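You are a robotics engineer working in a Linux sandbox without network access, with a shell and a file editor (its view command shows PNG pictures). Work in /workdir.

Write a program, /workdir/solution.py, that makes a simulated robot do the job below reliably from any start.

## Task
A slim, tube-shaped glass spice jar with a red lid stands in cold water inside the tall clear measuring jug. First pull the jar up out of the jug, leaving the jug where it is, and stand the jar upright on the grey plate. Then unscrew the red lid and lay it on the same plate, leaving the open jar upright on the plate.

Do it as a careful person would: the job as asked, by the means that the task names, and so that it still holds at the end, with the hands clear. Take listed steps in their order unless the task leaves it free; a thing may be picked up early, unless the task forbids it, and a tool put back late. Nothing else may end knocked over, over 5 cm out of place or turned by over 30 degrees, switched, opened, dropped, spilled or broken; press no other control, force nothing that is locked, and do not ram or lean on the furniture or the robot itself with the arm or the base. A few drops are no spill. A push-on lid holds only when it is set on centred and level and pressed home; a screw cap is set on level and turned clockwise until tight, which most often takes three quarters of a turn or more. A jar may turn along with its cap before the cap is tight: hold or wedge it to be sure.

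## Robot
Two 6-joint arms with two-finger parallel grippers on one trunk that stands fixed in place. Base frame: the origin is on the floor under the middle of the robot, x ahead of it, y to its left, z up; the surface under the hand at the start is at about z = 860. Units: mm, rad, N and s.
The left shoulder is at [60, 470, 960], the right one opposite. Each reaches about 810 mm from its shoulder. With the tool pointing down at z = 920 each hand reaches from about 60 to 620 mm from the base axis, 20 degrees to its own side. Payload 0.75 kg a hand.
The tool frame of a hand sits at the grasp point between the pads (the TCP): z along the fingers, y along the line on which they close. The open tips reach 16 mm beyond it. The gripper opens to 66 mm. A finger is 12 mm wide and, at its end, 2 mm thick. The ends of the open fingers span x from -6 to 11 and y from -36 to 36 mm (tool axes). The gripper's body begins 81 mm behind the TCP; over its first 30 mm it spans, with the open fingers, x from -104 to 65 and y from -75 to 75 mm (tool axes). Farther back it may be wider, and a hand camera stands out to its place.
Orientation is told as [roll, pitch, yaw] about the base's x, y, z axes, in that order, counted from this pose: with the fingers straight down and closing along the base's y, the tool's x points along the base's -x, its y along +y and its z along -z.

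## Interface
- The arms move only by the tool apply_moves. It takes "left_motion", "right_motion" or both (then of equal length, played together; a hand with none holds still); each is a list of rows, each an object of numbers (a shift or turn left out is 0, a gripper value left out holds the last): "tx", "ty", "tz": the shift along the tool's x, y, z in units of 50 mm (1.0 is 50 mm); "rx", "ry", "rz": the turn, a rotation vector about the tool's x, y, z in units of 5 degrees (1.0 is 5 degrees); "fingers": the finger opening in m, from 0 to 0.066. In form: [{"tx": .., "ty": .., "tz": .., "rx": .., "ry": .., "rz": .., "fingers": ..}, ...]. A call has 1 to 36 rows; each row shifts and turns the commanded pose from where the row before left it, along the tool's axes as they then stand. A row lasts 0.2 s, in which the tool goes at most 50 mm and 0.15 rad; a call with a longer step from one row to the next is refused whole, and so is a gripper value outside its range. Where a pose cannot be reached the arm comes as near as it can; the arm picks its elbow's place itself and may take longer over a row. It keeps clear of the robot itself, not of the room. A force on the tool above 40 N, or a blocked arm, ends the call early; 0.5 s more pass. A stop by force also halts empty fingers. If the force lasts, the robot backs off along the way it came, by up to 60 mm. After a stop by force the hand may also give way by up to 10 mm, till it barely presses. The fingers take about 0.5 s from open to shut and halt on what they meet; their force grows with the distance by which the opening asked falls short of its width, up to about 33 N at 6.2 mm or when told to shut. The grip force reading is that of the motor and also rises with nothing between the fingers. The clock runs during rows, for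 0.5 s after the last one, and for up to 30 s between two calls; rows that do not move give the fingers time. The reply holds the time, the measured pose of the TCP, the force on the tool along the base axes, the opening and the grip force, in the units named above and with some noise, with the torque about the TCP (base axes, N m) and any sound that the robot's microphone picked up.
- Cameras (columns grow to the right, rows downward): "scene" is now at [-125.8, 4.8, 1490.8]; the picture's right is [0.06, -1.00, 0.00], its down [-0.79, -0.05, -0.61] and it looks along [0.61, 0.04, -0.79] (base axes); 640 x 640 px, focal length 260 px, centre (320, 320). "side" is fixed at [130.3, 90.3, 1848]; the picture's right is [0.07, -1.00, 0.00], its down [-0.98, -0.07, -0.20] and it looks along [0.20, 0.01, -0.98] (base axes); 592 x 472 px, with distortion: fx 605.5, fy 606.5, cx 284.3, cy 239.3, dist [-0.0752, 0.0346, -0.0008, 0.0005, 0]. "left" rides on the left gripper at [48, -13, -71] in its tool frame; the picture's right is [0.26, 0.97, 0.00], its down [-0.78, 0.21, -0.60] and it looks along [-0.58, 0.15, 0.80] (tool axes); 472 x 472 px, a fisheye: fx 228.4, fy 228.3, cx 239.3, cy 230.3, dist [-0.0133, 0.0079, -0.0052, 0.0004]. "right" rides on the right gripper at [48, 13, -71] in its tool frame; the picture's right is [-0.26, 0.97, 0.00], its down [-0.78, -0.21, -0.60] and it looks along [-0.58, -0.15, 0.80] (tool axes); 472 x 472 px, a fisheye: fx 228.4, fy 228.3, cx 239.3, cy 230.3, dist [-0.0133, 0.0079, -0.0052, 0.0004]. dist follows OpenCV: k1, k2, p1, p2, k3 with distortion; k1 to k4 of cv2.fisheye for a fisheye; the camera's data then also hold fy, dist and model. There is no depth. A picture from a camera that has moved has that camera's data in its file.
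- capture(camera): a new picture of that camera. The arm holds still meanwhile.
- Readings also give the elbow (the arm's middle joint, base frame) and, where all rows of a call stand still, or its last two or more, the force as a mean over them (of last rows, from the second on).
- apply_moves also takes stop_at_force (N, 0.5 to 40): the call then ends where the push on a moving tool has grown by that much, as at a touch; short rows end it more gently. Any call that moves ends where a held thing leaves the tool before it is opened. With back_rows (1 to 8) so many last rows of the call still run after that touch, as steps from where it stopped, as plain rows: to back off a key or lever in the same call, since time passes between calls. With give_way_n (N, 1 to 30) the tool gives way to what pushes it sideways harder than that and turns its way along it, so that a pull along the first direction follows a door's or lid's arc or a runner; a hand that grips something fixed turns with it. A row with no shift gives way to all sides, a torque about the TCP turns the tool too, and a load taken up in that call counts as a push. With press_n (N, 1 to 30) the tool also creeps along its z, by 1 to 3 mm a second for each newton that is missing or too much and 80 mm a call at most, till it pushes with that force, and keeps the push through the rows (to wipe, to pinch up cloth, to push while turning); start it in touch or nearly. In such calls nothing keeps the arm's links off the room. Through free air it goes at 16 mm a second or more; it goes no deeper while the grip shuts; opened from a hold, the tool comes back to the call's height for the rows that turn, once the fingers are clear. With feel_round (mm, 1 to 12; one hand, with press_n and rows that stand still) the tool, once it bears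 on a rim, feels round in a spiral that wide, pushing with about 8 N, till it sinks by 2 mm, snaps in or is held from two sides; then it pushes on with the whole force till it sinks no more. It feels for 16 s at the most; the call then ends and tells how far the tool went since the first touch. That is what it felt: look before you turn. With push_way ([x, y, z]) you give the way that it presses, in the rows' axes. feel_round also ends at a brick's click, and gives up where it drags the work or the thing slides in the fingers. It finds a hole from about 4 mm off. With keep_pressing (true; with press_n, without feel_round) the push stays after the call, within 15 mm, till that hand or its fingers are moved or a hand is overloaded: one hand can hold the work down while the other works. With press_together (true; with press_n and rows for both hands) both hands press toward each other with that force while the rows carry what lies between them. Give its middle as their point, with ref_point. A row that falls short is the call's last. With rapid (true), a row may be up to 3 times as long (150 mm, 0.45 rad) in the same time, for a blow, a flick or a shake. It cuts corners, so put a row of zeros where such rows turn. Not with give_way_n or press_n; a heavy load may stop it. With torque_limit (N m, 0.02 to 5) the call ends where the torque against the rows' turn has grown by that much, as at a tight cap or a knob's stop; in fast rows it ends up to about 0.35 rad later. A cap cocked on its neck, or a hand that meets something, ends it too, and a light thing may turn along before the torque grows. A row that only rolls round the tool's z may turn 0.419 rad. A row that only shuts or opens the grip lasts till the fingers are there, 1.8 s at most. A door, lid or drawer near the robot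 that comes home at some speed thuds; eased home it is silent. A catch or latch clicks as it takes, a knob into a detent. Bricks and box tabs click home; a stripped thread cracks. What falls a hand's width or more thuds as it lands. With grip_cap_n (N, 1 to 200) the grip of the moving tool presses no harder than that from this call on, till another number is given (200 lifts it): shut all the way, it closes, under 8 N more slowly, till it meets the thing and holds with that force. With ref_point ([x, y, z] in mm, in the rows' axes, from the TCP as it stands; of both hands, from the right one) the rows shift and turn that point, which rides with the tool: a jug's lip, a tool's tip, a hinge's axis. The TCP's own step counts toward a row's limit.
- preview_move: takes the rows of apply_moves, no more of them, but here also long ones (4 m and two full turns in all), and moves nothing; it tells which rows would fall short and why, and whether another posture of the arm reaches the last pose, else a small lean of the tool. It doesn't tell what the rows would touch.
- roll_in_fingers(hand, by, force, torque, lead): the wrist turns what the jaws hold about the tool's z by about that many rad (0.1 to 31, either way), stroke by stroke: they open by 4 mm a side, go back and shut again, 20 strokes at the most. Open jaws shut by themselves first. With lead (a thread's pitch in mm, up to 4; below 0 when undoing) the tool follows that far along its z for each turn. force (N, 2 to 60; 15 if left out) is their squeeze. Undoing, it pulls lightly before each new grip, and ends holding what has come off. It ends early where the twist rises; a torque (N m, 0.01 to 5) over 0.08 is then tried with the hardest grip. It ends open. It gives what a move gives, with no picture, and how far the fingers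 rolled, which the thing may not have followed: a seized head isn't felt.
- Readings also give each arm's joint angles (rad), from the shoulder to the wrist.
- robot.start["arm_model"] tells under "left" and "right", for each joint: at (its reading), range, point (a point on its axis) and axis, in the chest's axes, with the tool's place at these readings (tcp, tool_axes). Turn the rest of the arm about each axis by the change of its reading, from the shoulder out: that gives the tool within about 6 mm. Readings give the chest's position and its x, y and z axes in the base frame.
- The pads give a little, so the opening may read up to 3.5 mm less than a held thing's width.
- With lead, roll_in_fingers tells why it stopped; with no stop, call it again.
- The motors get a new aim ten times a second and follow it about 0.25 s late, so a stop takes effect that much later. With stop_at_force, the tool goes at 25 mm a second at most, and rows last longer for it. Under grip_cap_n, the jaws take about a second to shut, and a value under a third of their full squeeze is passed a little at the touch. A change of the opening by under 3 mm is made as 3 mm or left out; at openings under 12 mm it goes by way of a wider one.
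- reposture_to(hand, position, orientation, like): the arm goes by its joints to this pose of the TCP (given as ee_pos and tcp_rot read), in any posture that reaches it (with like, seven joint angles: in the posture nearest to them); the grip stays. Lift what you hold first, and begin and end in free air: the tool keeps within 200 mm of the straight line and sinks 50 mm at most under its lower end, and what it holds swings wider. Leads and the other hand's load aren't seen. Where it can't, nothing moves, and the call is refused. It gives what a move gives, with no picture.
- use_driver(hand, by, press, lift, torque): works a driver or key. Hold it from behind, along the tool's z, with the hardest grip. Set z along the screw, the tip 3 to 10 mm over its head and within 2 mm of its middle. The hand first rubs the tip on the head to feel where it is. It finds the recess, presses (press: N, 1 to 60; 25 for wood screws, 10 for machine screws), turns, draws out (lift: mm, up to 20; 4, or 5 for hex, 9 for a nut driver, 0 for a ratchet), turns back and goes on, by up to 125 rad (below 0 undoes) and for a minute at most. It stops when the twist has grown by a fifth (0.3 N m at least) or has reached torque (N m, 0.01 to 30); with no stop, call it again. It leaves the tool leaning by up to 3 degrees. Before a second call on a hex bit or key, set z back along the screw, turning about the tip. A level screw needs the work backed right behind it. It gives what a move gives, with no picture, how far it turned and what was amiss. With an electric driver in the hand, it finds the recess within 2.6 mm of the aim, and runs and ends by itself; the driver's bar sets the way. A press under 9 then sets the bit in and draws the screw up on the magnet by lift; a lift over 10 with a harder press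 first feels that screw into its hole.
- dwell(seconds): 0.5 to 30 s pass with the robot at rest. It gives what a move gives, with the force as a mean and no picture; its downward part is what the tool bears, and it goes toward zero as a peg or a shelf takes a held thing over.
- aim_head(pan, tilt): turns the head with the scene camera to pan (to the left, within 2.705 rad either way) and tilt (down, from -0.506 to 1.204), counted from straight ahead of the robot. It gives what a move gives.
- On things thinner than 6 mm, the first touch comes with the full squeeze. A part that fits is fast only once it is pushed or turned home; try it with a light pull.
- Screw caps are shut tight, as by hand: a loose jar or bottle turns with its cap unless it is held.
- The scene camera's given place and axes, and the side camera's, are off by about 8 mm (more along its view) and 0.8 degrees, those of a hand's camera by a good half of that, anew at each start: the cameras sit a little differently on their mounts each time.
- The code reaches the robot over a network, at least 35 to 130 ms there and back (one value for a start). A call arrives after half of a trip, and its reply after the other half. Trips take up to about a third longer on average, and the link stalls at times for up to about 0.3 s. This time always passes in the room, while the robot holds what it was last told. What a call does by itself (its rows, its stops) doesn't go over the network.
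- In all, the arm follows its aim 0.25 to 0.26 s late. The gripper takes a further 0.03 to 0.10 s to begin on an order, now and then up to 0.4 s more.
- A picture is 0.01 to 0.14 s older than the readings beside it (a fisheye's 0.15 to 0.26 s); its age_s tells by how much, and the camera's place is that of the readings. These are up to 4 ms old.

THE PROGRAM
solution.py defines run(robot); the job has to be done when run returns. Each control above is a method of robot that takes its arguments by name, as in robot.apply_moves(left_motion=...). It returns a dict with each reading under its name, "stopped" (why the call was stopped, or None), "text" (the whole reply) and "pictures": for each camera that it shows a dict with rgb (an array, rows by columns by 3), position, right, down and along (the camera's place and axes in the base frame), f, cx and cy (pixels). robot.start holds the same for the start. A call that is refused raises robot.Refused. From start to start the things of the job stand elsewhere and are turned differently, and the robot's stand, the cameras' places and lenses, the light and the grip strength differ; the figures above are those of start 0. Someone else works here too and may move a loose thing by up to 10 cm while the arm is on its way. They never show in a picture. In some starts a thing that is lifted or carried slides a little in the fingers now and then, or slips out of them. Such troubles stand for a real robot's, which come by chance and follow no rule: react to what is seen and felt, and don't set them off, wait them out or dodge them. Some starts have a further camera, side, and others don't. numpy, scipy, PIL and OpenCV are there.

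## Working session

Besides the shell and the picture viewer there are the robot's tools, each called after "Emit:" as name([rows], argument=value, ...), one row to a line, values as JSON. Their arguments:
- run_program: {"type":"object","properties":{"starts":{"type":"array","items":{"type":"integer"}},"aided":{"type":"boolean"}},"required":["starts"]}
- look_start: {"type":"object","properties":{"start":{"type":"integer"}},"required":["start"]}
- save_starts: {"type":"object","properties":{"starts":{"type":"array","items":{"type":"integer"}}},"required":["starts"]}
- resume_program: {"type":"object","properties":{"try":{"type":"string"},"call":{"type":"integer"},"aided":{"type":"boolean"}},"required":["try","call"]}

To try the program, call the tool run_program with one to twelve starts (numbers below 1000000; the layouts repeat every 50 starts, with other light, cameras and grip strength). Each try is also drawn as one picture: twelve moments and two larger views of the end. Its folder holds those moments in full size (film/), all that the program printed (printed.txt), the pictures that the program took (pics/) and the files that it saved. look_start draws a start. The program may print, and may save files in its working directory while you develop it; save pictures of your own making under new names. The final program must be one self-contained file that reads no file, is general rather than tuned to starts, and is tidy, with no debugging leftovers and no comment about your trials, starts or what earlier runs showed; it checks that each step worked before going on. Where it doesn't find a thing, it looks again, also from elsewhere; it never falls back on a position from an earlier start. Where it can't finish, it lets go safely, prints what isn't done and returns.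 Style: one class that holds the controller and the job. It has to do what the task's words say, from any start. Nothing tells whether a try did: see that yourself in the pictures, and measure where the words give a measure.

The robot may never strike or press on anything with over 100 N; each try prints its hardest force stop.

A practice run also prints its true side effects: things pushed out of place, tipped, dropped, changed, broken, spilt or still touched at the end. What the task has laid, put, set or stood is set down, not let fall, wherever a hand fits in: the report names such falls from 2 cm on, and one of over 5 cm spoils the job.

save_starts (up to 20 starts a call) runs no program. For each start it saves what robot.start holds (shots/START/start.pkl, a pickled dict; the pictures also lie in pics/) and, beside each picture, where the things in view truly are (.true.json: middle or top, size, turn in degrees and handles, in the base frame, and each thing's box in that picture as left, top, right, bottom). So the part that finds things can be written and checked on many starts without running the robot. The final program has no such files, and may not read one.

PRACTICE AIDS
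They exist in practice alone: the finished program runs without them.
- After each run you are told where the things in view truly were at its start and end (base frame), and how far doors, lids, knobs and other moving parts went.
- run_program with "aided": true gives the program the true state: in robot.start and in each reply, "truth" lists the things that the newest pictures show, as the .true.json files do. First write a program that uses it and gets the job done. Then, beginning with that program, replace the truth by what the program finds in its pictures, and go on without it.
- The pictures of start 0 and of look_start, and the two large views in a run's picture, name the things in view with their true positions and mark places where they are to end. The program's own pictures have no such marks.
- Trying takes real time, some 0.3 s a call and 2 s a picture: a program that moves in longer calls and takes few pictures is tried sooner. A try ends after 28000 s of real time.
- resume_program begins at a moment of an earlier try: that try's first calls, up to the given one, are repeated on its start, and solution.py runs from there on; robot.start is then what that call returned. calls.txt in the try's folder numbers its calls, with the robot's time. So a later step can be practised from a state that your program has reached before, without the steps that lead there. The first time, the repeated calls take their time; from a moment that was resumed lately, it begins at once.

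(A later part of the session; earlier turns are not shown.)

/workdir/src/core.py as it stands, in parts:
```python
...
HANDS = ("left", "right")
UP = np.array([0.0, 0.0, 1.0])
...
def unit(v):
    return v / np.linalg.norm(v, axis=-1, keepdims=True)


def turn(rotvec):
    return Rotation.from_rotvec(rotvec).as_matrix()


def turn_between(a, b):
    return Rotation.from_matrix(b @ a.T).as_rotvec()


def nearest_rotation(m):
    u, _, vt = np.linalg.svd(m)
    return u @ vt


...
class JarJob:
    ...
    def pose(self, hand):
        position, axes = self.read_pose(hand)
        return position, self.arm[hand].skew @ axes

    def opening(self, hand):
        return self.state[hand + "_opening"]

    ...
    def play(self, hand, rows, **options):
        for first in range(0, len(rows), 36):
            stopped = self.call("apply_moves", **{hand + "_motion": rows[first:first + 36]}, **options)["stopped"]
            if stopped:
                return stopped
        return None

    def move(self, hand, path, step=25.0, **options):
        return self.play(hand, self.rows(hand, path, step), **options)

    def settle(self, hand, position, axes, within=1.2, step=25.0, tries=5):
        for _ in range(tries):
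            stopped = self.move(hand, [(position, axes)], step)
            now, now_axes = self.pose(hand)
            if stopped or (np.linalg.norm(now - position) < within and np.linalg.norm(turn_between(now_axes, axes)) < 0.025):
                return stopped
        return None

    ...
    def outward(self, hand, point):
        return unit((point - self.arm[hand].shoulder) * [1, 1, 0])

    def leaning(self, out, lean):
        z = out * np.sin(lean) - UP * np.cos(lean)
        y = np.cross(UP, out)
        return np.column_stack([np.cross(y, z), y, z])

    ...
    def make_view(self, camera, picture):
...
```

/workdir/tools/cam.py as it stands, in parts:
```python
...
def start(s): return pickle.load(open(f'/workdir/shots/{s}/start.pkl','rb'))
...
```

Emit:
run_program(starts=[1,2,4,5,6,7], aided=true)

```text
start 1: the program ran to its end; ended at 41 s after 41 calls; force stops 0; side effects: none; picture: runs/005_start1/film.png
truly, at the start (base frame, mm): saffron jar middle [440.0, 190.0, 914.0], turned -90.0 degrees; side plate middle [394.0, -65.0, 870.0], turned 68.0 degrees; lid middle [440.0, 190.0, 958.0], turned -90.0 degrees; measuring jug middle [455.0, 190.0, 932.0], turned 0.0 degrees; dish of chopped pistachios middle [650.0, 250.0, 875.0], turned -90.0 degrees
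truly, at the end (base frame, mm): saffron jar middle [386.0, -47.0, 916.0], turned -90.0 degrees; side plate middle [394.0, -65.0, 870.0], turned 68.0 degrees; lid middle [386.0, -47.0, 961.0], turned -90.0 degrees; measuring jug middle [455.0, 190.0, 932.0], turned 0.0 degrees; utensil drawer middle [513.0, 110.0, 742.0], slid to 0.0 (shut 0.0, open 340.0); pinch bowl middle [713.0, 39.0, 881.0], turned -90.0 degrees; mixing bowl middle [750.0, -150.0, 919.0], turned -90.0 degrees; dish of chopped pistachios middle [650.0, 250.0, 875.0], turned -90.0 degrees
truly, parts that move: utensil drawer slides from 0 (shut) to 340 (open) mm: 0 at the start, 0 to 0 on the way, 0 at the end
 ]
high left 7.0 [ 437.1  190.4 1081.2] z [  0.    0.1 -57.3] F [-17.2, 12.2, -10.6] op 66.0 0.0
  high skew [1.8 0.5 1.6] True [0.2 0.2 0.3] lid [442.2 184.5 957.7] 0.85 51 | true [440.0, 190.0, 958.0] 0
rim left 10.0 [ 441.   184.8 1031.2] z [ -0.6   0.4 -57.3] F [5.3, -3.9, -4.6] op 66.0 0.1
  rim skew [1.5 0.4 1. ] True [0.4 0.3 0.2] lid [439.8 186.2 964. ] 0.72 43 | true [440.0, 190.0, 958.0] 0
over left 16.5 [443.7 184.9 993.6] z [  0.7  -0.1 -57.3] F [2.4, -1.2, 5.8] op 53.0 0.0
  over skew [1.5 0.4 1. ] None None lid [438.5 187.1 966.5] 0.72 43 | true [440.0, 190.0, 958.0] 0
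over2 left 18.3 [440.9 184.8 986.7] z [ -0.1  -0.1 -57.3] F [2.3, -1.3, 5.8] op 53.0 0.1
  over2 skew [1.5 0.4 1. ] None None lid [438.3 187.6 967. ] 0.82 49 | true [440.0, 190.0, 958.0] 0
on left 23.6 [441.3 184.6 969.6] z [ -0.3   0.1 -57.3] F [-6.1, 3.5, -6.8] op 48.0 0.1
  on skew [1.5 0.4 1. ] None None lid [439.1 188.  968. ] 0.83 44 | true [440.0, 190.0, 958.0] 0
shut left 25.5 [441.7 184.7 970.3] z [ -0.2   0.1 -57.3] F [0.3, 0.9, -0.2] op 37.4 32.3
  shut skew [1.5 0.4 1. ] None None lid [438.5 187.9 968.4] 0.78 32 | true [440.0, 190.0, 959.0] 1
up20 left 26.6 [441.  185.3 983.3] z [ -0.8   0.5 -57.3] F [-2.2, 0.6, -8.3] op 37.4 33.4
up50 left 27.9 [ 441.9  184.6 1015.7] z [ -0.7   0.2 -57.3] F [1.0, -2.0, -9.2] op 37.4 32.8
up90 left 29.1 [ 441.5  186.  1068.1] z [  0.5  -0.5 -57.3] F [-4.5, 3.8, -10.5] op 37.4 32.7
up130 left 30.3 [ 439.2  187.3 1113. ] z [  1.3  -0.6 -57.3] F [-18.5, 14.1, -14.3] op 37.4 33.3
up165 left 31.3 [ 438.8  186.5 1121.7] z [  1.8  -1.3 -57.3] F [-2.8, 2.2, -10.3] op 37.4 33.2
  up skew [1.7 0.4 1.6] True [0.3 0.3 0.2] | true [437.0, 190.0, 1110.0] 3
spot [380.8 -43.8 867.5] True
across left 34.5 [ 337.7  -11.7 1140.3] z [ 22.4 -16.8 -50. ] F [-9.4, 21.6, -13.3] op 37.4 33.0
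  across skew [1.7 0.4 1.6] None None | true [342.0, -11.0, 1127.0] 30
low left 37.7 [364.5 -36.9 986.9] z [ 11.   -7.9 -55.7] F [-8.0, 12.2, -2.9] op 37.4 33.0
  low skew [1.7 0.4 1.6] None None | true [366.0, -33.0, 973.0] 15
   STOP stopped in row 3 (left hand): the force on the tool changed by as much as was asked; the commanded pose now lies on the row's line, as far along as the tool got
touch left 38.9 [365.1 -36.9 982.7] z [ 11.   -7.7 -55.7] F [-5.0, 7.4, -4.0] op 37.4 33.1
open left 40.1 [365.1 -37.2 991.3] z [ 10.9  -8.2 -55.7] F [-14.2, 23.4, -8.0] op 60.3 0.1
  left skew [1.7 0.4 1.6] None None lid [383.7 -48.8 972.9] 1.00 60 | true [386.0, -47.0, 961.0] 0

start 2: the program ran to its end; ended at 42 s after 44 calls; force stops 0; side effects: none; picture: runs/005_start2/film.png
truly, at the start (base frame, mm): saffron jar middle [490.0, 214.0, 914.0], turned -90.0 degrees; side plate middle [459.0, 11.0, 870.0], turned 11.0 degrees; lid middle [490.0, 214.0, 958.0], turned -90.0 degrees; measuring jug middle [505.0, 214.0, 932.0], turned 0.0 degrees; linen drawer middle [563.0, -570.0, 742.0], slid to 0.0 (shut 0.0, open 340.0); spatula middle [730.0, -435.0, 864.0], turned -8.0 degrees; dish of chopped pistachios middle [700.0, 250.0, 875.0], turned -90.0 degrees; teaspoon middle [740.0, -495.0, 867.0], turned -5.0 degrees; utensil drawer middle [563.0, 110.0, 742.0], slid to 0.0 (shut 0.0, open 340.0); nankhatai round middle [700.0, -755.0, 873.0], turned 10.0 degrees; pestle middle [680.0, 514.0, 879.0], turned -82.0 degrees
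truly, at the end (base frame, mm): saffron jar middle [444.0, 26.0, 916.0], turned -89.0 degrees; side plate middle [459.0, 11.0, 870.0], turned 11.0 degrees; lid middle [444.0, 26.0, 961.0], turned -89.0 degrees; measuring jug middle [505.0, 214.0, 932.0], turned 0.0 degrees; utensil drawer middle [563.0, 110.0, 742.0], slid to 0.0 (shut 0.0, open 340.0); pinch bowl middle [763.0, 39.0, 881.0], turned -90.0 degrees; dish of chopped pistachios middle [700.0, 250.0, 875.0], turned -90.0 degrees; mixing bowl middle [800.0, -150.0, 919.0], turned -90.0 degrees; fluted ramekin middle [837.0, 70.0, 879.0], turned -90.0 degrees
truly, parts that move: linen drawer slides from 0 (shut) to 340 (open) mm: 0 at the start, 0 to 0 on the way, 0 at the end; utensil drawer slides from 0 (shut) to 340 (open) mm: 0 at the start, 0 to 0 on the way, 0 at the end
1.1] z [  1.1  -0.6 -57.3] F [10.8, -6.8, 10.2] op 66.0 0.1
  high skew [-0.2  0.1  2. ] True [0.3 0.3 0.4] lid [495.1 212.  956.7] 0.88 53 | true [490.0, 214.0, 958.0] 0
rim left 9.0 [ 496.1  212.8 1031.6] z [ -0.3   0.3 -57.3] F [-2.7, 2.2, -9.8] op 66.0 0.1
  rim skew [-0.7 -2.   1.9] True [0.3 0.2 0.3] lid [496.2 211.2 962.9] 0.72 43 | true [490.0, 214.0, 958.0] 0
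over left 16.2 [500.5 209.3 986.4] z [  0.    0.1 -57.3] F [8.8, -5.9, 3.3] op 53.0 0.1
  over skew [-0.7 -2.   1.9] None None lid [492.5 212.3 964. ] 0.67 40 | true [490.0, 214.0, 958.0] 0
over2 left 20.2 [495.3 210.7 985.8] z [  0.2  -0.2 -57.3] F [14.9, -9.4, 3.6] op 53.0 0.1
  over2 skew [-0.7 -2.   1.9] None None lid [491.9 212.5 965.7] 0.82 49 | true [490.0, 214.0, 958.0] 0
on left 25.0 [494.7 211.2 970.7] z [  0.1   0.  -57.3] F [2.2, -0.6, -0.2] op 47.9 0.0
  on skew [-0.7 -2.   1.9] None None lid [491.1 213.2 966.2] 0.80 45 | true [490.0, 214.0, 958.0] 0
shut left 26.3 [494.6 211.1 970.7] z [  0.1   0.  -57.3] F [2.5, -0.5, 0.1] op 38.1 33.2
  shut skew [-0.7 -2.   1.9] None None lid [491.1 213.6 966.7] 0.86 37 | true [490.0, 214.0, 959.0] 0
up20 left 27.4 [493.3 211.2 989.4] z [ -0.1   0.2 -57.3] F [-17.1, 11.6, -9.7] op 38.1 33.1
up50 left 28.6 [ 493.1  210.7 1024.6] z [  0.4  -0.4 -57.3] F [-24.6, 14.9, -12.4] op 38.1 33.3
up90 left 29.8 [ 495.3  210.  1060.9] z [  0.   -0.1 -57.3] F [-25.9, 15.6, -15.9] op 38.1 32.7
up130 left 31.0 [ 491.9  213.7 1081.4] z [  2.   -1.2 -57.3] F [-4.1, 1.9, -11.6] op 38.1 33.2
up165 left 32.4 [ 479.4  221.1 1138. ] z [  8.5  -4.7 -56.5] F [11.2, -6.2, 1.0] op 38.1 33.5
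  up skew [-0.4 -2.2  1.4] True [0.3 0.4 0.3] | true [477.0, 224.0, 1125.0] 10
spot [442.6  29.9 865.7] True
across left 35.2 [ 402.8   54.8 1146. ] z [ 20.8 -11.9 -52.1] F [-16.5, 21.7, -18.4] op 38.1 32.8
  across skew [-0.4 -2.2  1.4] None None | true [405.0, 56.0, 1132.0] 24
low left 38.2 [434.8  29.9 986.1] z [  7.6  -4.1 -56.6] F [-21.5, 25.7, -11.6] op 38.1 33.4
  low skew [-0.4 -2.2  1.4] None None | true [433.0, 34.0, 973.0] 8
   STOP stopped in row 3 (left hand): the force on the tool changed by as much as was asked; the commanded pose now lies on the row's line, as far along as the tool got
touch left 39.5 [434.9  29.7 986.6] z [  7.6  -4.2 -56.6] F [-20.7, 22.9, -10.8] op 38.1 32.7
open left 40.6 [435.4  29.9 986.8] z [  7.5  -4.3 -56.6] F [-10.5, 12.5, -5.2] op 59.8 0.1
  left skew [-0.4 -2.2  1.4] None None lid [447.4  22.2 970.3] 0.98 59 | true [444.0, 26.0, 961.0] 0

start 4: the program ran to its end; ended at 46 s after 41 calls; force stops 0; side effects: saffron jar tipped; picture: runs/005_start4/film.png
truly, at the start (base frame, mm): saffron jar middle [440.0, 104.0, 914.0], turned -90.0 degrees; side plate middle [408.0, -278.0, 870.0], turned -178.0 degrees; lid middle [440.0, 104.0, 958.0], turned -90.0 degrees; measuring jug middle [455.0, 104.0, 932.0], turned 0.0 degrees
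truly, at the end (base frame, mm): saffron jar middle [438.0, -70.0, 882.0], turned -137.0 degrees; side plate middle [408.0, -278.0, 870.0], turned -178.0 degrees; measuring jug middle [455.0, 104.0, 932.0], turned -1.0 degrees; lid middle [468.0, -103.0, 882.0], turned -137.0 degrees; utensil drawer middle [513.0, 110.0, 742.0], slid to 0.0 (shut 0.0, open 340.0); pinch bowl middle [713.0, 39.0, 881.0], turned -90.0 degrees; dish of chopped pistachios middle [650.0, 250.0, 875.0], turned -90.0 degrees; mixing bowl middle [750.0, -150.0, 919.0], turned -90.0 degrees
truly, parts that move: utensil drawer slides from 0 (shut) to 340 (open) mm: 0 at the start, 0 to 0 on the way, 0 at the end
[  9.3  -8.3 -55.9] F [-19.1, 19.4, -14.7] op 66.0 0.0
  high skew [-3.2 -2.9  1.1] True [0.2 0.3 0.1] lid [454.5 100.8 959.9] 0.70 42 | true [440.0, 104.0, 958.0] 0
rim left 14.6 [ 457.   101.9 1035.5] z [  7.   -6.6 -56.5] F [-18.2, 16.2, -9.5] op 66.0 0.0
  rim skew [-3.  -0.2  1.3] True [0.2 0.2 0.1] lid [446.  102.7 960.8] 0.70 42 | true [440.0, 104.0, 958.0] 0
over left 19.1 [448.7  99.3 986.4] z [  0.   -0.  -57.3] F [3.7, -2.9, 5.4] op 52.9 0.1
  over skew [-3.  -0.2  1.3] None None lid [442.6 103.7 964.1] 0.77 46 | true [440.0, 104.0, 958.0] 0
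over2 left 23.9 [444.9 101.6 986.8] z [  0.3  -0.2 -57.3] F [1.0, -0.7, -4.0] op 52.9 0.0
  over2 skew [-3.  -0.2  1.3] None None lid [443.5 103.5 963.9] 0.82 49 | true [440.0, 104.0, 958.0] 0
on left 29.1 [446.5 101.  968.9] z [  0.5  -0.3 -57.3] F [10.6, -10.0, 6.3] op 48.0 0.0
  on skew [-3.  -0.2  1.3] None None lid [442.7 104.5 964.3] 0.79 44 | true [440.0, 104.0, 958.0] 0
shut left 30.4 [446.  100.5 968.7] z [  0.4  -0.3 -57.3] F [-2.0, 2.0, 0.1] op 37.8 32.8
  shut skew [-3.  -0.2  1.3] None None lid [442.5 104.8 965.2] 0.74 31 | true [440.0, 104.0, 958.0] 0
up20 left 31.7 [444.6 101.5 990.2] z [  0.3  -0.3 -57.3] F [-20.8, 20.5, -10.4] op 37.8 33.2
up50 left 32.8 [ 445.2  100.6 1019.5] z [  0.7  -0.7 -57.3] F [-21.2, 20.7, -12.3] op 37.8 32.5
up90 left 34.0 [ 443.3  102.1 1036.7] z [  2.1  -1.9 -57.2] F [6.4, -5.2, -4.2] op 37.8 32.8
up130 left 35.6 [ 431.   112.8 1102.8] z [  7.4  -6.7 -56.4] F [22.3, -21.3, 12.9] op 37.8 32.8
up165 left 36.8 [ 426.   117.9 1131.2] z [  9.9  -9.4 -55.6] F [14.7, -15.3, 8.8] op 37.8 32.8
  up skew [-2.9  1.3  0.7] True [0.2 0.2 0.1] | true [422.0, 121.0, 1121.0] 13
spot [382.7 -30.5 857.3] False
across left 39.3 [ 351.7    2.9 1139.2] z [ 18.3 -17.5 -51.4] F [-3.4, 7.1, -4.3] op 37.8 33.1
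  across skew [-2.9  1.3  0.7] None None | true [350.0, 4.0, 1128.0] 26
low left 42.6 [373.8 -26.2 979.1] z [  7.8  -7.  -56.3] F [-15.9, 26.2, -9.7] op 37.8 32.8
  low skew [-2.9  1.3  0.7] None None | true [369.0, -22.0, 967.0] 10
   STOP stopped in row 2 (left hand): the force on the tool changed by as much as was asked; the commanded pose now lies on the row's line, as far along as the tool got
touch left 43.9 [373.8 -25.7 982. ] z [  7.8  -7.  -56.3] F [-16.0, 27.9, -10.0] op 37.8 32.8
open left 45.1 [374.3 -25.6 982.3] z [  7.8  -7.  -56.3] F [-13.1, 22.9, -7.9] op 59.8 0.1
  left skew [-2.9  1.3  0.7] None None lid [397.7 -34.  942.2] 0.38 23 | true [468.0, -103.0, 882.0] 90

start 5: the program ran to its end; ended at 38 s after 39 calls; force stops 0; side effects: none; picture: runs/005_start5/film.png
truly, at the start (base frame, mm): saffron jar middle [408.0, 100.0, 914.0], turned -90.0 degrees; side plate middle [427.0, -252.0, 870.0], turned 147.0 degrees; lid middle [408.0, 100.0, 958.0], turned -90.0 degrees; measuring jug middle [423.0, 100.0, 932.0], turned 0.0 degrees; utensil drawer middle [513.0, 60.0, 742.0], slid to 0.0 (shut 0.0, open 340.0); dish of chopped pistachios middle [650.0, 200.0, 875.0], turned -90.0 degrees
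truly, at the end (base frame, mm): saffron jar middle [344.0, -44.0, 910.0], turned -91.0 degrees; side plate middle [427.0, -252.0, 870.0], turned 147.0 degrees; lid middle [344.0, -44.0, 954.0], turned -91.0 degrees; measuring jug middle [423.0, 100.0, 932.0], turned 0.0 degrees; utensil drawer middle [513.0, 60.0, 742.0], slid to 0.0 (shut 0.0, open 340.0); pinch bowl middle [713.0, -11.0, 881.0], turned -90.0 degrees; dish of chopped pistachios middle [650.0, 200.0, 875.0], turned -90.0 degrees
truly, parts that move: utensil drawer slides from 0 (shut) to 340 (open) mm: 0 at the start, 0 to 0 on the way, 0 at the end
083.7] z [  4.2  -4.8 -56.9] F [-5.3, 5.2, 0.4] op 66.0 0.1
  high skew [-1.8 -1.9  1.8] True [0.2 0.2 0.1] lid [412.8 105.8 960.5] 0.77 46 | true [408.0, 100.0, 958.0] 0
rim left 8.3 [ 415.6  106.1 1036.6] z [  0.7  -0.2 -57.3] F [-0.9, -0.9, 3.4] op 66.0 0.0
  rim skew [-2.1 -2.5  1.6] True [0.2 0.3 0.2] lid [414.8 105.1 952.2] 0.75 45 | true [408.0, 100.0, 958.0] 0
over left 12.6 [417.1 102.7 977.7] z [ -0.    0.1 -57.3] F [-5.7, 8.1, 1.5] op 52.8 0.0
  over skew [-2.1 -2.5  1.6] None None lid [410.3 105.5 965.3] 0.78 47 | true [408.0, 100.0, 958.0] 0
over2 left 16.3 [412.2 103.2 985.2] z [ -0.2   0.1 -57.3] F [6.1, -6.6, -2.8] op 53.1 0.0
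  over2 skew [-2.1 -2.5  1.6] None None lid [411.8 106.1 968.5] 0.87 52 | true [408.0, 100.0, 958.0] 0
on left 21.9 [413.9 103.  977.4] z [  0.3  -0.4 -57.3] F [-11.9, 11.5, -3.3] op 47.9 0.1
  on skew [-2.1 -2.5  1.6] None None lid [410.8 105.6 965.7] 0.85 51 | true [408.0, 100.0, 958.0] 0
shut left 23.1 [414.  103.  977.4] z [  0.3  -0.4 -57.3] F [-9.0, 8.3, 0.0] op 38.0 32.9
  shut skew [-2.1 -2.5  1.6] None None lid [411.  106.1 966.4] 0.87 40 | true [409.0, 100.0, 959.0] 1
up20 left 24.1 [413.3 103.8 993. ] z [  0.1  -0.2 -57.3] F [-14.8, 14.1, -8.9] op 38.0 32.5
up50 left 25.2 [ 414.1  103.2 1029.7] z [  0.3  -0.4 -57.3] F [-18.6, 19.7, -11.3] op 38.0 33.7
up90 left 26.4 [ 412.8  104.5 1067.7] z [  1.1  -1.1 -57.3] F [-19.0, 19.4, -13.5] op 38.0 32.6
up130 left 27.5 [ 409.6  107.  1086.3] z [  2.6  -3.  -57.2] F [2.2, -2.1, -7.8] op 38.0 32.7
up165 left 28.9 [ 398.8  118.2 1143.9] z [  7.6  -7.9 -56.3] F [1.6, -1.4, -7.8] op 38.0 32.8
  up skew [-1.8 -2.1  1.9] True [0.3 0.1 0.1] | true [396.0, 113.0, 1126.0] 10
spot [350.8 -29.4 858.7] False
across left 31.2 [ 319.3    6.1 1150.5] z [ 16.4 -16.9 -52.3] F [-10.4, 20.6, -17.0] op 38.0 33.3
  across skew [-1.8 -2.1  1.9] None None | true [317.0, -4.0, 1135.0] 24
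low left 34.5 [342.2 -26.9 986.7] z [  5.1  -5.6 -56.8] F [-15.4, 25.6, -10.0] op 38.0 33.3
  low skew [-1.8 -2.1  1.9] None None | true [337.0, -33.0, 969.0] 8
   STOP stopped in row 3 (left hand): the force on the tool changed by as much as was asked; the commanded pose now lies on the row's line, as far along as the tool got
touch left 35.6 [342.9 -26.9 989. ] z [  5.2  -5.7 -56.8] F [-5.1, 6.8, -1.9] op 38.0 33.7
open left 36.7 [343.  -27.  989.1] z [  5.2  -5.7 -56.8] F [-8.8, 14.7, -5.0] op 60.1 0.1
  left skew [-1.8 -2.1  1.9] None None lid [350.  -36.  957.8] 0.95 57 | true [344.0, -44.0, 954.0] 0

start 6: the program ran to its end; ended at 40 s after 40 calls; force stops 2, the hardest at 40 N; side effects: saffron jar tipped; picture: runs/005_start6/film.png
truly, at the start (base frame, mm): saffron jar middle [490.0, 117.0, 914.0], turned -90.0 degrees; side plate middle [449.0, -134.0, 870.0], turned 14.0 degrees; lid middle [490.0, 117.0, 958.0], turned -90.0 degrees; measuring jug middle [505.0, 117.0, 932.0], turned 0.0 degrees; utensil drawer middle [563.0, 110.0, 742.0], slid to 0.0 (shut 0.0, open 340.0); dish of chopped pistachios middle [700.0, 250.0, 875.0], turned -90.0 degrees
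truly, at the end (base frame, mm): saffron jar middle [402.0, 41.0, 882.0], turned -168.0 degrees; side plate middle [448.0, -135.0, 870.0], turned 12.0 degrees; lid middle [393.0, 85.0, 882.0], turned -168.0 degrees; measuring jug middle [505.0, 117.0, 932.0], turned 0.0 degrees; utensil drawer middle [563.0, 110.0, 742.0], slid to 0.0 (shut 0.0, open 340.0); pinch bowl middle [763.0, 39.0, 881.0], turned -90.0 degrees; dish of chopped pistachios middle [700.0, 250.0, 875.0], turned -90.0 degrees; mixing bowl middle [800.0, -150.0, 919.0], turned -90.0 degrees
truly, parts that move: utensil drawer slides from 0 (shut) to 340 (open) mm: 0 at the start, 0 to 0 on the way, 0 at the end
0.2] lid [488.1 119.8 963.7] 0.77 46 | true [490.0, 117.0, 958.0] 0
over left 15.7 [491.3 117.5 987.5] z [  2.7  -2.3 -57.2] F [19.6, -17.2, 6.9] op 52.9 0.1
  over skew [-0.  -1.  -1.3] None None lid [490.1 119.1 965.9] 0.80 48 | true [490.0, 117.0, 958.0] 0
over2 left 16.5 [492.1 116.8 987. ] z [  3.   -2.4 -57.2] F [16.1, -13.3, 6.4] op 52.9 0.0
  over2 skew [-0.  -1.  -1.3] None None lid [489.5 119.6 965.6] 0.78 47 | true [490.0, 117.0, 958.0] 0
on left 21.9 [491.  116.5 970.2] z [  1.   -1.1 -57.3] F [-27.2, 21.6, -8.9] op 47.9 0.0
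  on skew [-0.  -1.  -1.3] None None lid [489.5 119.8 967.2] 0.75 38 | true [490.0, 117.0, 958.0] 0
shut left 23.7 [491.5 116.4 970.3] z [  1.   -1.1 -57.3] F [-23.0, 17.8, -1.8] op 37.2 33.2
  shut skew [-0.  -1.  -1.3] None None lid [488.9 118.6 967. ] 0.64 27 | true [490.0, 116.0, 959.0] 0
up20 left 24.7 [489.9 118.  970. ] z [  1.1  -1.3 -57.3] F [24.6, -20.2, 4.5] op 37.2 33.0
   STOP stopped in row 3 (left hand): the force on the tool passed its limit at 40 N (the readings are from after the stop); the commanded pose is now the measured one
up50 left 25.7 [487.8 119.6 979.8] z [  1.6  -1.7 -57.3] F [-8.1, 6.5, -1.0] op 37.2 32.6
   STOP stopped in row 4 (left hand): the force on the tool passed its limit at 40 N (the readings are from after the stop); the commanded pose is now the measured one
up90 left 26.9 [485.6 121.4 992.3] z [  2.6  -2.5 -57.2] F [-15.4, 11.2, -5.3] op 37.2 32.8
up130 left 29.1 [ 479.   128.4 1070.8] z [  8.5  -7.  -56.2] F [-0.8, 2.1, -11.5] op 37.2 33.4
up165 left 30.6 [ 466.6  136.3 1133.5] z [ 13.6 -11.6 -54.4] F [-0.4, 0.8, -12.7] op 37.2 32.7
  up skew [ 0.4 -1.1 -1. ] True [0.3 0.3 0.2] | true [468.0, 134.0, 1123.0] 17
spot [429.5 -15.2 860.2] False
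across left 33.2 [ 389.9   15.5 1146. ] z [ 21.7 -17.9 -49.9] F [-12.3, 22.2, -15.7] op 37.2 32.9
  across skew [ 0.4 -1.1 -1. ] None None | true [392.0, 11.0, 1137.0] 28
low left 36.5 [414.2  -8.6 981.6] z [ 10.3  -8.7 -55.7] F [-21.4, 29.8, -7.1] op 37.2 32.8
  low skew [ 0.4 -1.1 -1. ] None None | true [413.0, -12.0, 971.0] 12
   STOP stopped in row 2 (left hand): the force on the tool changed by as much as was asked; the commanded pose now lies on the row's line, as far along as the tool got
touch left 37.6 [415.1  -7.7 985.4] z [ 10.4  -8.7 -55.7] F [-14.6, 21.4, -8.2] op 37.2 32.8
open left 39.2 [414.5  -7.2 985.4] z [ 10.2  -8.6 -55.7] F [-9.1, 12.4, -5.1] op 60.2 0.1
  left skew [ 0.4 -1.1 -1. ] None None | true [393.0, 85.0, 882.0] 90

start 7: the program ran to its end; ended at 45 s after 42 calls; force stops 0; side effects: saffron jar tipped; picture: runs/005_start7/film.png
truly, at the start (base frame, mm): saffron jar middle [440.0, 187.0, 914.0], turned -90.0 degrees; side plate middle [422.0, -123.0, 870.0], turned 96.0 degrees; lid middle [440.0, 187.0, 958.0], turned -90.0 degrees; measuring jug middle [455.0, 187.0, 932.0], turned 0.0 degrees; dish of chopped pistachios middle [650.0, 250.0, 875.0], turned -90.0 degrees; pestle middle [630.0, 487.0, 879.0], turned -82.0 degrees; utensil drawer middle [513.0, 110.0, 742.0], slid to 0.0 (shut 0.0, open 340.0); ramekin of semolina middle [770.0, 260.0, 883.0], turned -90.0 degrees
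truly, at the end (base frame, mm): saffron jar middle [363.0, -71.0, 897.0], turned -116.0 degrees; side plate middle [422.0, -123.0, 870.0], turned 96.0 degrees; lid middle [329.0, -44.0, 907.0], turned -116.0 degrees; measuring jug middle [455.0, 187.0, 932.0], turned 0.0 degrees; utensil drawer middle [513.0, 110.0, 742.0], slid to 0.0 (shut 0.0, open 340.0); pinch bowl middle [713.0, 39.0, 881.0], turned -90.0 degrees; mixing bowl middle [750.0, -150.0, 919.0], turned -90.0 degrees
truly, parts that move: utensil drawer slides from 0 (shut) to 340 (open) mm: 0 at the start, 0 to 0 on the way, 0 at the end
igh left 7.9 [ 440.2  186.3 1082. ] z [  0.2   0.1 -57.3] F [3.6, -1.7, 6.7] op 66.0 0.0
  high skew [-0.1 -0.3  0.2] True [0.4 0.3 0.2] lid [440.7 190.2 960.4] 0.73 44 | true [440.0, 187.0, 958.0] 0
rim left 10.2 [ 440.7  190.5 1031.1] z [ -0.3   0.4 -57.3] F [1.6, -1.3, -7.4] op 66.0 0.0
  rim skew [-1.1 -1.1  0.4] True [0.2 0.1 0.2] lid [440.8 188.7 965.5] 0.82 49 | true [440.0, 187.0, 958.0] 0
over left 17.2 [443.4 185.9 992.6] z [ -0.2   0.2 -57.3] F [-16.3, 12.6, -5.3] op 53.1 0.1
  over skew [-1.1 -1.1  0.4] None None lid [441.  188.8 966. ] 0.87 52 | true [440.0, 187.0, 958.0] 0
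over2 left 21.5 [443.3 187.5 983.2] z [ -0.4   0.4 -57.3] F [4.7, -3.8, 2.1] op 53.1 0.0
  over2 skew [-1.1 -1.1  0.4] None None lid [441.2 188.7 965.2] 0.87 52 | true [440.0, 187.0, 958.0] 0
on left 25.6 [444.4 187.1 970.2] z [  0.3  -0.1 -57.3] F [3.6, -2.3, 5.5] op 48.0 0.0
  on skew [-1.1 -1.1  0.4] None None lid [440.7 189.2 965.1] 0.85 47 | true [440.0, 187.0, 958.0] 0
shut left 27.0 [444.3 187.1 969.8] z [  0.3  -0.1 -57.3] F [4.5, -3.1, 8.6] op 37.5 32.9
  shut skew [-1.1 -1.1  0.4] None None lid [440.9 189.7 966.3] 0.88 36 | true [440.0, 187.0, 959.0] 0
up20 left 28.1 [442.3 188.2 980.3] z [ -0.6   0.4 -57.3] F [-9.8, 7.5, -6.4] op 37.5 32.8
up50 left 29.4 [ 444.5  186.4 1018.7] z [ -0.1   0.1 -57.3] F [-10.7, 8.6, -9.1] op 37.5 32.5
up90 left 30.6 [ 443.6  187.3 1065.8] z [  0.8  -0.5 -57.3] F [-17.8, 13.4, -11.6] op 37.5 33.1
up130 left 31.8 [ 443.6  188.  1102.3] z [  0.7  -0.2 -57.3] F [-20.4, 16.0, -14.4] op 37.5 32.5
up165 left 33.2 [ 441.7  188.9 1124. ] z [  2.3  -1.4 -57.2] F [-7.9, 6.6, -12.9] op 37.5 32.5
  up skew [-1.  -0.9  0.4] True [0.3 0.2 0.1] | true [438.0, 190.0, 1114.0] 3
spot [ 409.  -101.7  864.6] True
across left 36.9 [ 353.5  -58.6 1124.6] z [ 29.5 -21.1 -44.4] F [-9.6, 25.6, -13.9] op 37.5 33.7
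  across skew [-1.  -0.9  0.4] None None | true [356.0, -64.0, 1115.0] 39
low left 39.9 [375.6 -81.8 979.2] z [ 19.9 -14.8 -51.7] F [-10.5, 19.2, -4.7] op 37.5 32.9
  low skew [-1.  -0.9  0.4] None None | true [375.0, -85.0, 969.0] 25
   STOP stopped in row 2 (left hand): the force on the tool changed by as much as was asked; the commanded pose now lies on the row's line, as far along as the tool got
touch left 41.0 [376.  -82.3 984.3] z [ 19.9 -14.8 -51.7] F [-14.5, 28.6, -8.7] op 37.5 33.3
open left 43.1 [375.8 -82.2 983.7] z [ 19.8 -14.8 -51.7] F [6.9, -13.5, 6.1] op 60.3 0.1
  left skew [-1.  -0.9  0.4] None None | true [329.0, -44.0, 907.0] 77
```

```bash
cd /workdir; cat > src/devbase.py <<'E'

np.set_printoptions(suppress=True,precision=1,linewidth=220)
import pickle
LOG=open('log.txt','w')
def log(*a): print(*a,file=LOG,flush=True)
class Dev(JarJob):
    def __init__(self,robot):
        self.rec=[]; self.T={}; self.tag=''
        super().__init__(robot); self.take(robot.start)
    def take(self,r):
        for t in r.get('truth') or []:
            old=self.T.get(t['name'])
            if old and t['name'] in('measuring jug','side plate') and np.linalg.norm(np.subtract(old['centre'],t['centre']))>1.5: log('   MOVED',t['name'],old['centre'],t['centre'],t['yaw'])
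            self.T[t['name']]=t
    def call(self,control,**a):
        r=super().call(control,**a); self.take(r)
        if r.get('stopped'): log('   STOP',r['stopped'])
        for k in r:
            if 'sound' in k or 'hear' in k: log('   SOUND',k,r[k])
        return r
    def look(self,camera):
        r=self.robot.capture(camera=camera); self.take(r); v=self.make_view(camera,r['pictures'][camera])
        self.rec.append(dict(camera=camera,state={k:x for k,x in self.state.items() if k not in('pictures','text','truth')},tag=self.tag,T=dict(self.T),arm=pickle.dumps({h:vars(a) for h,a in self.arm.items()})))
        pickle.dump(self.rec,open('log.pkl','wb'))
        return v
    def show(self,tag,h):
        p,R=self.pose(h)
        log(tag,h,self.state['time'],p,'z',R[:,2]*57.3,'F',self.state[h+'_contact_force'],'T',self.state[h+'_ft_torque'],'op',self.opening(h),self.state[h+'_gripper_force'],'q',self.state[h+'_joint angles'])
E
cat > src/exp2.py <<'E'
def fk(m,q):
    R=np.eye(3);t=np.zeros(3)
    for a,p,q0,qq in zip(m['axis'],m['point'],m['at'],q):
        Rj=turn(np.array(a)*(qq-q0)); p=np.array(p); t=t+R@(p-Rj@p); R=R@Rj
    return R@np.array(m['tcp'])+t+[0,0,960],R@nearest_rotation(np.array(m['tool_axes']).T)
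def run(robot):
    j=Dev(robot); H=[]
    for h in HANDS:
        p,R=j.pose(h); s=j.arm[h].side
        j.move(h,[(np.array([p[0],p[1],max(p[2],1100)]),R),(np.array([300,380*s,1130.]),j.leaning(unit(np.array([1,-.5*s,0])),0))])
    for h in HANDS:
        s=j.arm[h].side; m=robot.start['arm_model'][h]
        home=(np.array([300,380*s,1130.]),j.leaning(unit(np.array([1,-.5*s,0])),0))
        q0=np.array(j.state[h+'_joint angles']); last=fk(m,q0)
        for a in [.02,.04,.03,.02,.01,0,-.01,-.02,-.03,-.04,-.03,-.02,-.01,0,.01,.02,.03,.04,0]:
            new=fk(m,q0+a*np.array([1,1,0,-1,2,2,2]))
            row=dict(zip(('tx','ty','tz','rx','ry','rz'),np.r_[last[1].T@(new[0]-last[0])/50,np.degrees(last[1].T@turn_between(last[1],new[1]))/5].tolist())); last=new
            j.play(h,[{k:v/2 for k,v in row.items()}]*2)
            log('hy',h,a,np.round((np.array(j.state[h+'_joint angles'])-q0)*1000),j.state[h+'_contact_force'],j.state[h+'_ft_torque'])
        for x,y,z,yaw,lean in [(300,380,1130,0,0),(300,380,1130,-.8,0),(300,380,1130,-1.6,0),(300,380,1130,.8,0),(300,380,1130,0,0),(400,300,1130,0,.4),(400,300,1130,0,.8),(300,250,1130,0,0),(280,100,1130,0,0),(420,150,1130,0,.3),(300,50,1130,0,.8),(300,0,1130,0,1.2),(300,-50,1130,-.5,1.57),(250,250,1200,0,0),(300,380,1130,0,0)]:
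            j.tag=f'{x} {y} {z} {yaw} {lean}'
            j.settle(h,np.array([x,y*s,z],float),j.leaning(np.array([np.cos(yaw),np.sin(yaw)*s,0]) if lean==0 else turn(UP*yaw*s)@j.outward(h,np.array([x,y*s,z])),lean),within=20,step=40,tries=2); j.show(j.tag,h); j.look(h)
E
cat src/core.py src/devbase.py src/exp2.py > solution.py
```

```text
(no output)
```

Emit:
run_program(starts=[8,9], aided=true)

```text
start 8: the program ran to its end; ended at 119 s after 106 calls; force stops 0; side effects: none; picture: runs/006_start8/film.png
truly, at the start (base frame, mm): saffron jar middle [440.0, 59.0, 914.0], turned -90.0 degrees; side plate middle [387.0, -175.0, 870.0], turned -114.0 degrees; lid middle [440.0, 59.0, 958.0], turned -90.0 degrees; measuring jug middle [455.0, 59.0, 932.0], turned 0.0 degrees
truly, at the end (base frame, mm): saffron jar middle [440.0, 59.0, 914.0], turned -90.0 degrees; side plate middle [387.0, -175.0, 870.0], turned -114.0 degrees; lid middle [440.0, 59.0, 958.0], turned -90.0 degrees; measuring jug middle [455.0, 59.0, 932.0], turned 0.0 degrees; pestle middle [630.0, 359.0, 879.0], turned -82.0 degrees
truly, parts that move: utensil drawer slides from 0 (shut) to 340 (open) mm: 0 at the start, 0 to 0 on the way, 0 at the end

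start 9: the program ran to its end; ended at 116 s after 109 calls; force stops 0; side effects: none; picture: runs/006_start9/film.png
truly, at the start (base frame, mm): saffron jar middle [396.0, 150.0, 914.0], turned -90.0 degrees; side plate middle [456.0, -32.0, 870.0], turned 178.0 degrees; lid middle [396.0, 150.0, 958.0], turned -90.0 degrees; measuring jug middle [411.0, 150.0, 932.0], turned 0.0 degrees; pestle middle [586.0, 450.0, 879.0], turned -82.0 degrees; dish of chopped pistachios middle [650.0, 250.0, 875.0], turned -90.0 degrees; utensil drawer middle [513.0, 110.0, 742.0], slid to 0.0 (shut 0.0, open 340.0)
truly, at the end (base frame, mm): saffron jar middle [396.0, 150.0, 914.0], turned -90.0 degrees; side plate middle [456.0, -32.0, 870.0], turned 178.0 degrees; lid middle [396.0, 150.0, 958.0], turned -90.0 degrees; measuring jug middle [411.0, 150.0, 932.0], turned 0.0 degrees; pestle middle [586.0, 450.0, 879.0], turned -82.0 degrees
truly, parts that move: utensil drawer slides from 0 (shut) to 340 (open) mm: 0 at the start, 0 to 0 on the way, 0 at the end
```

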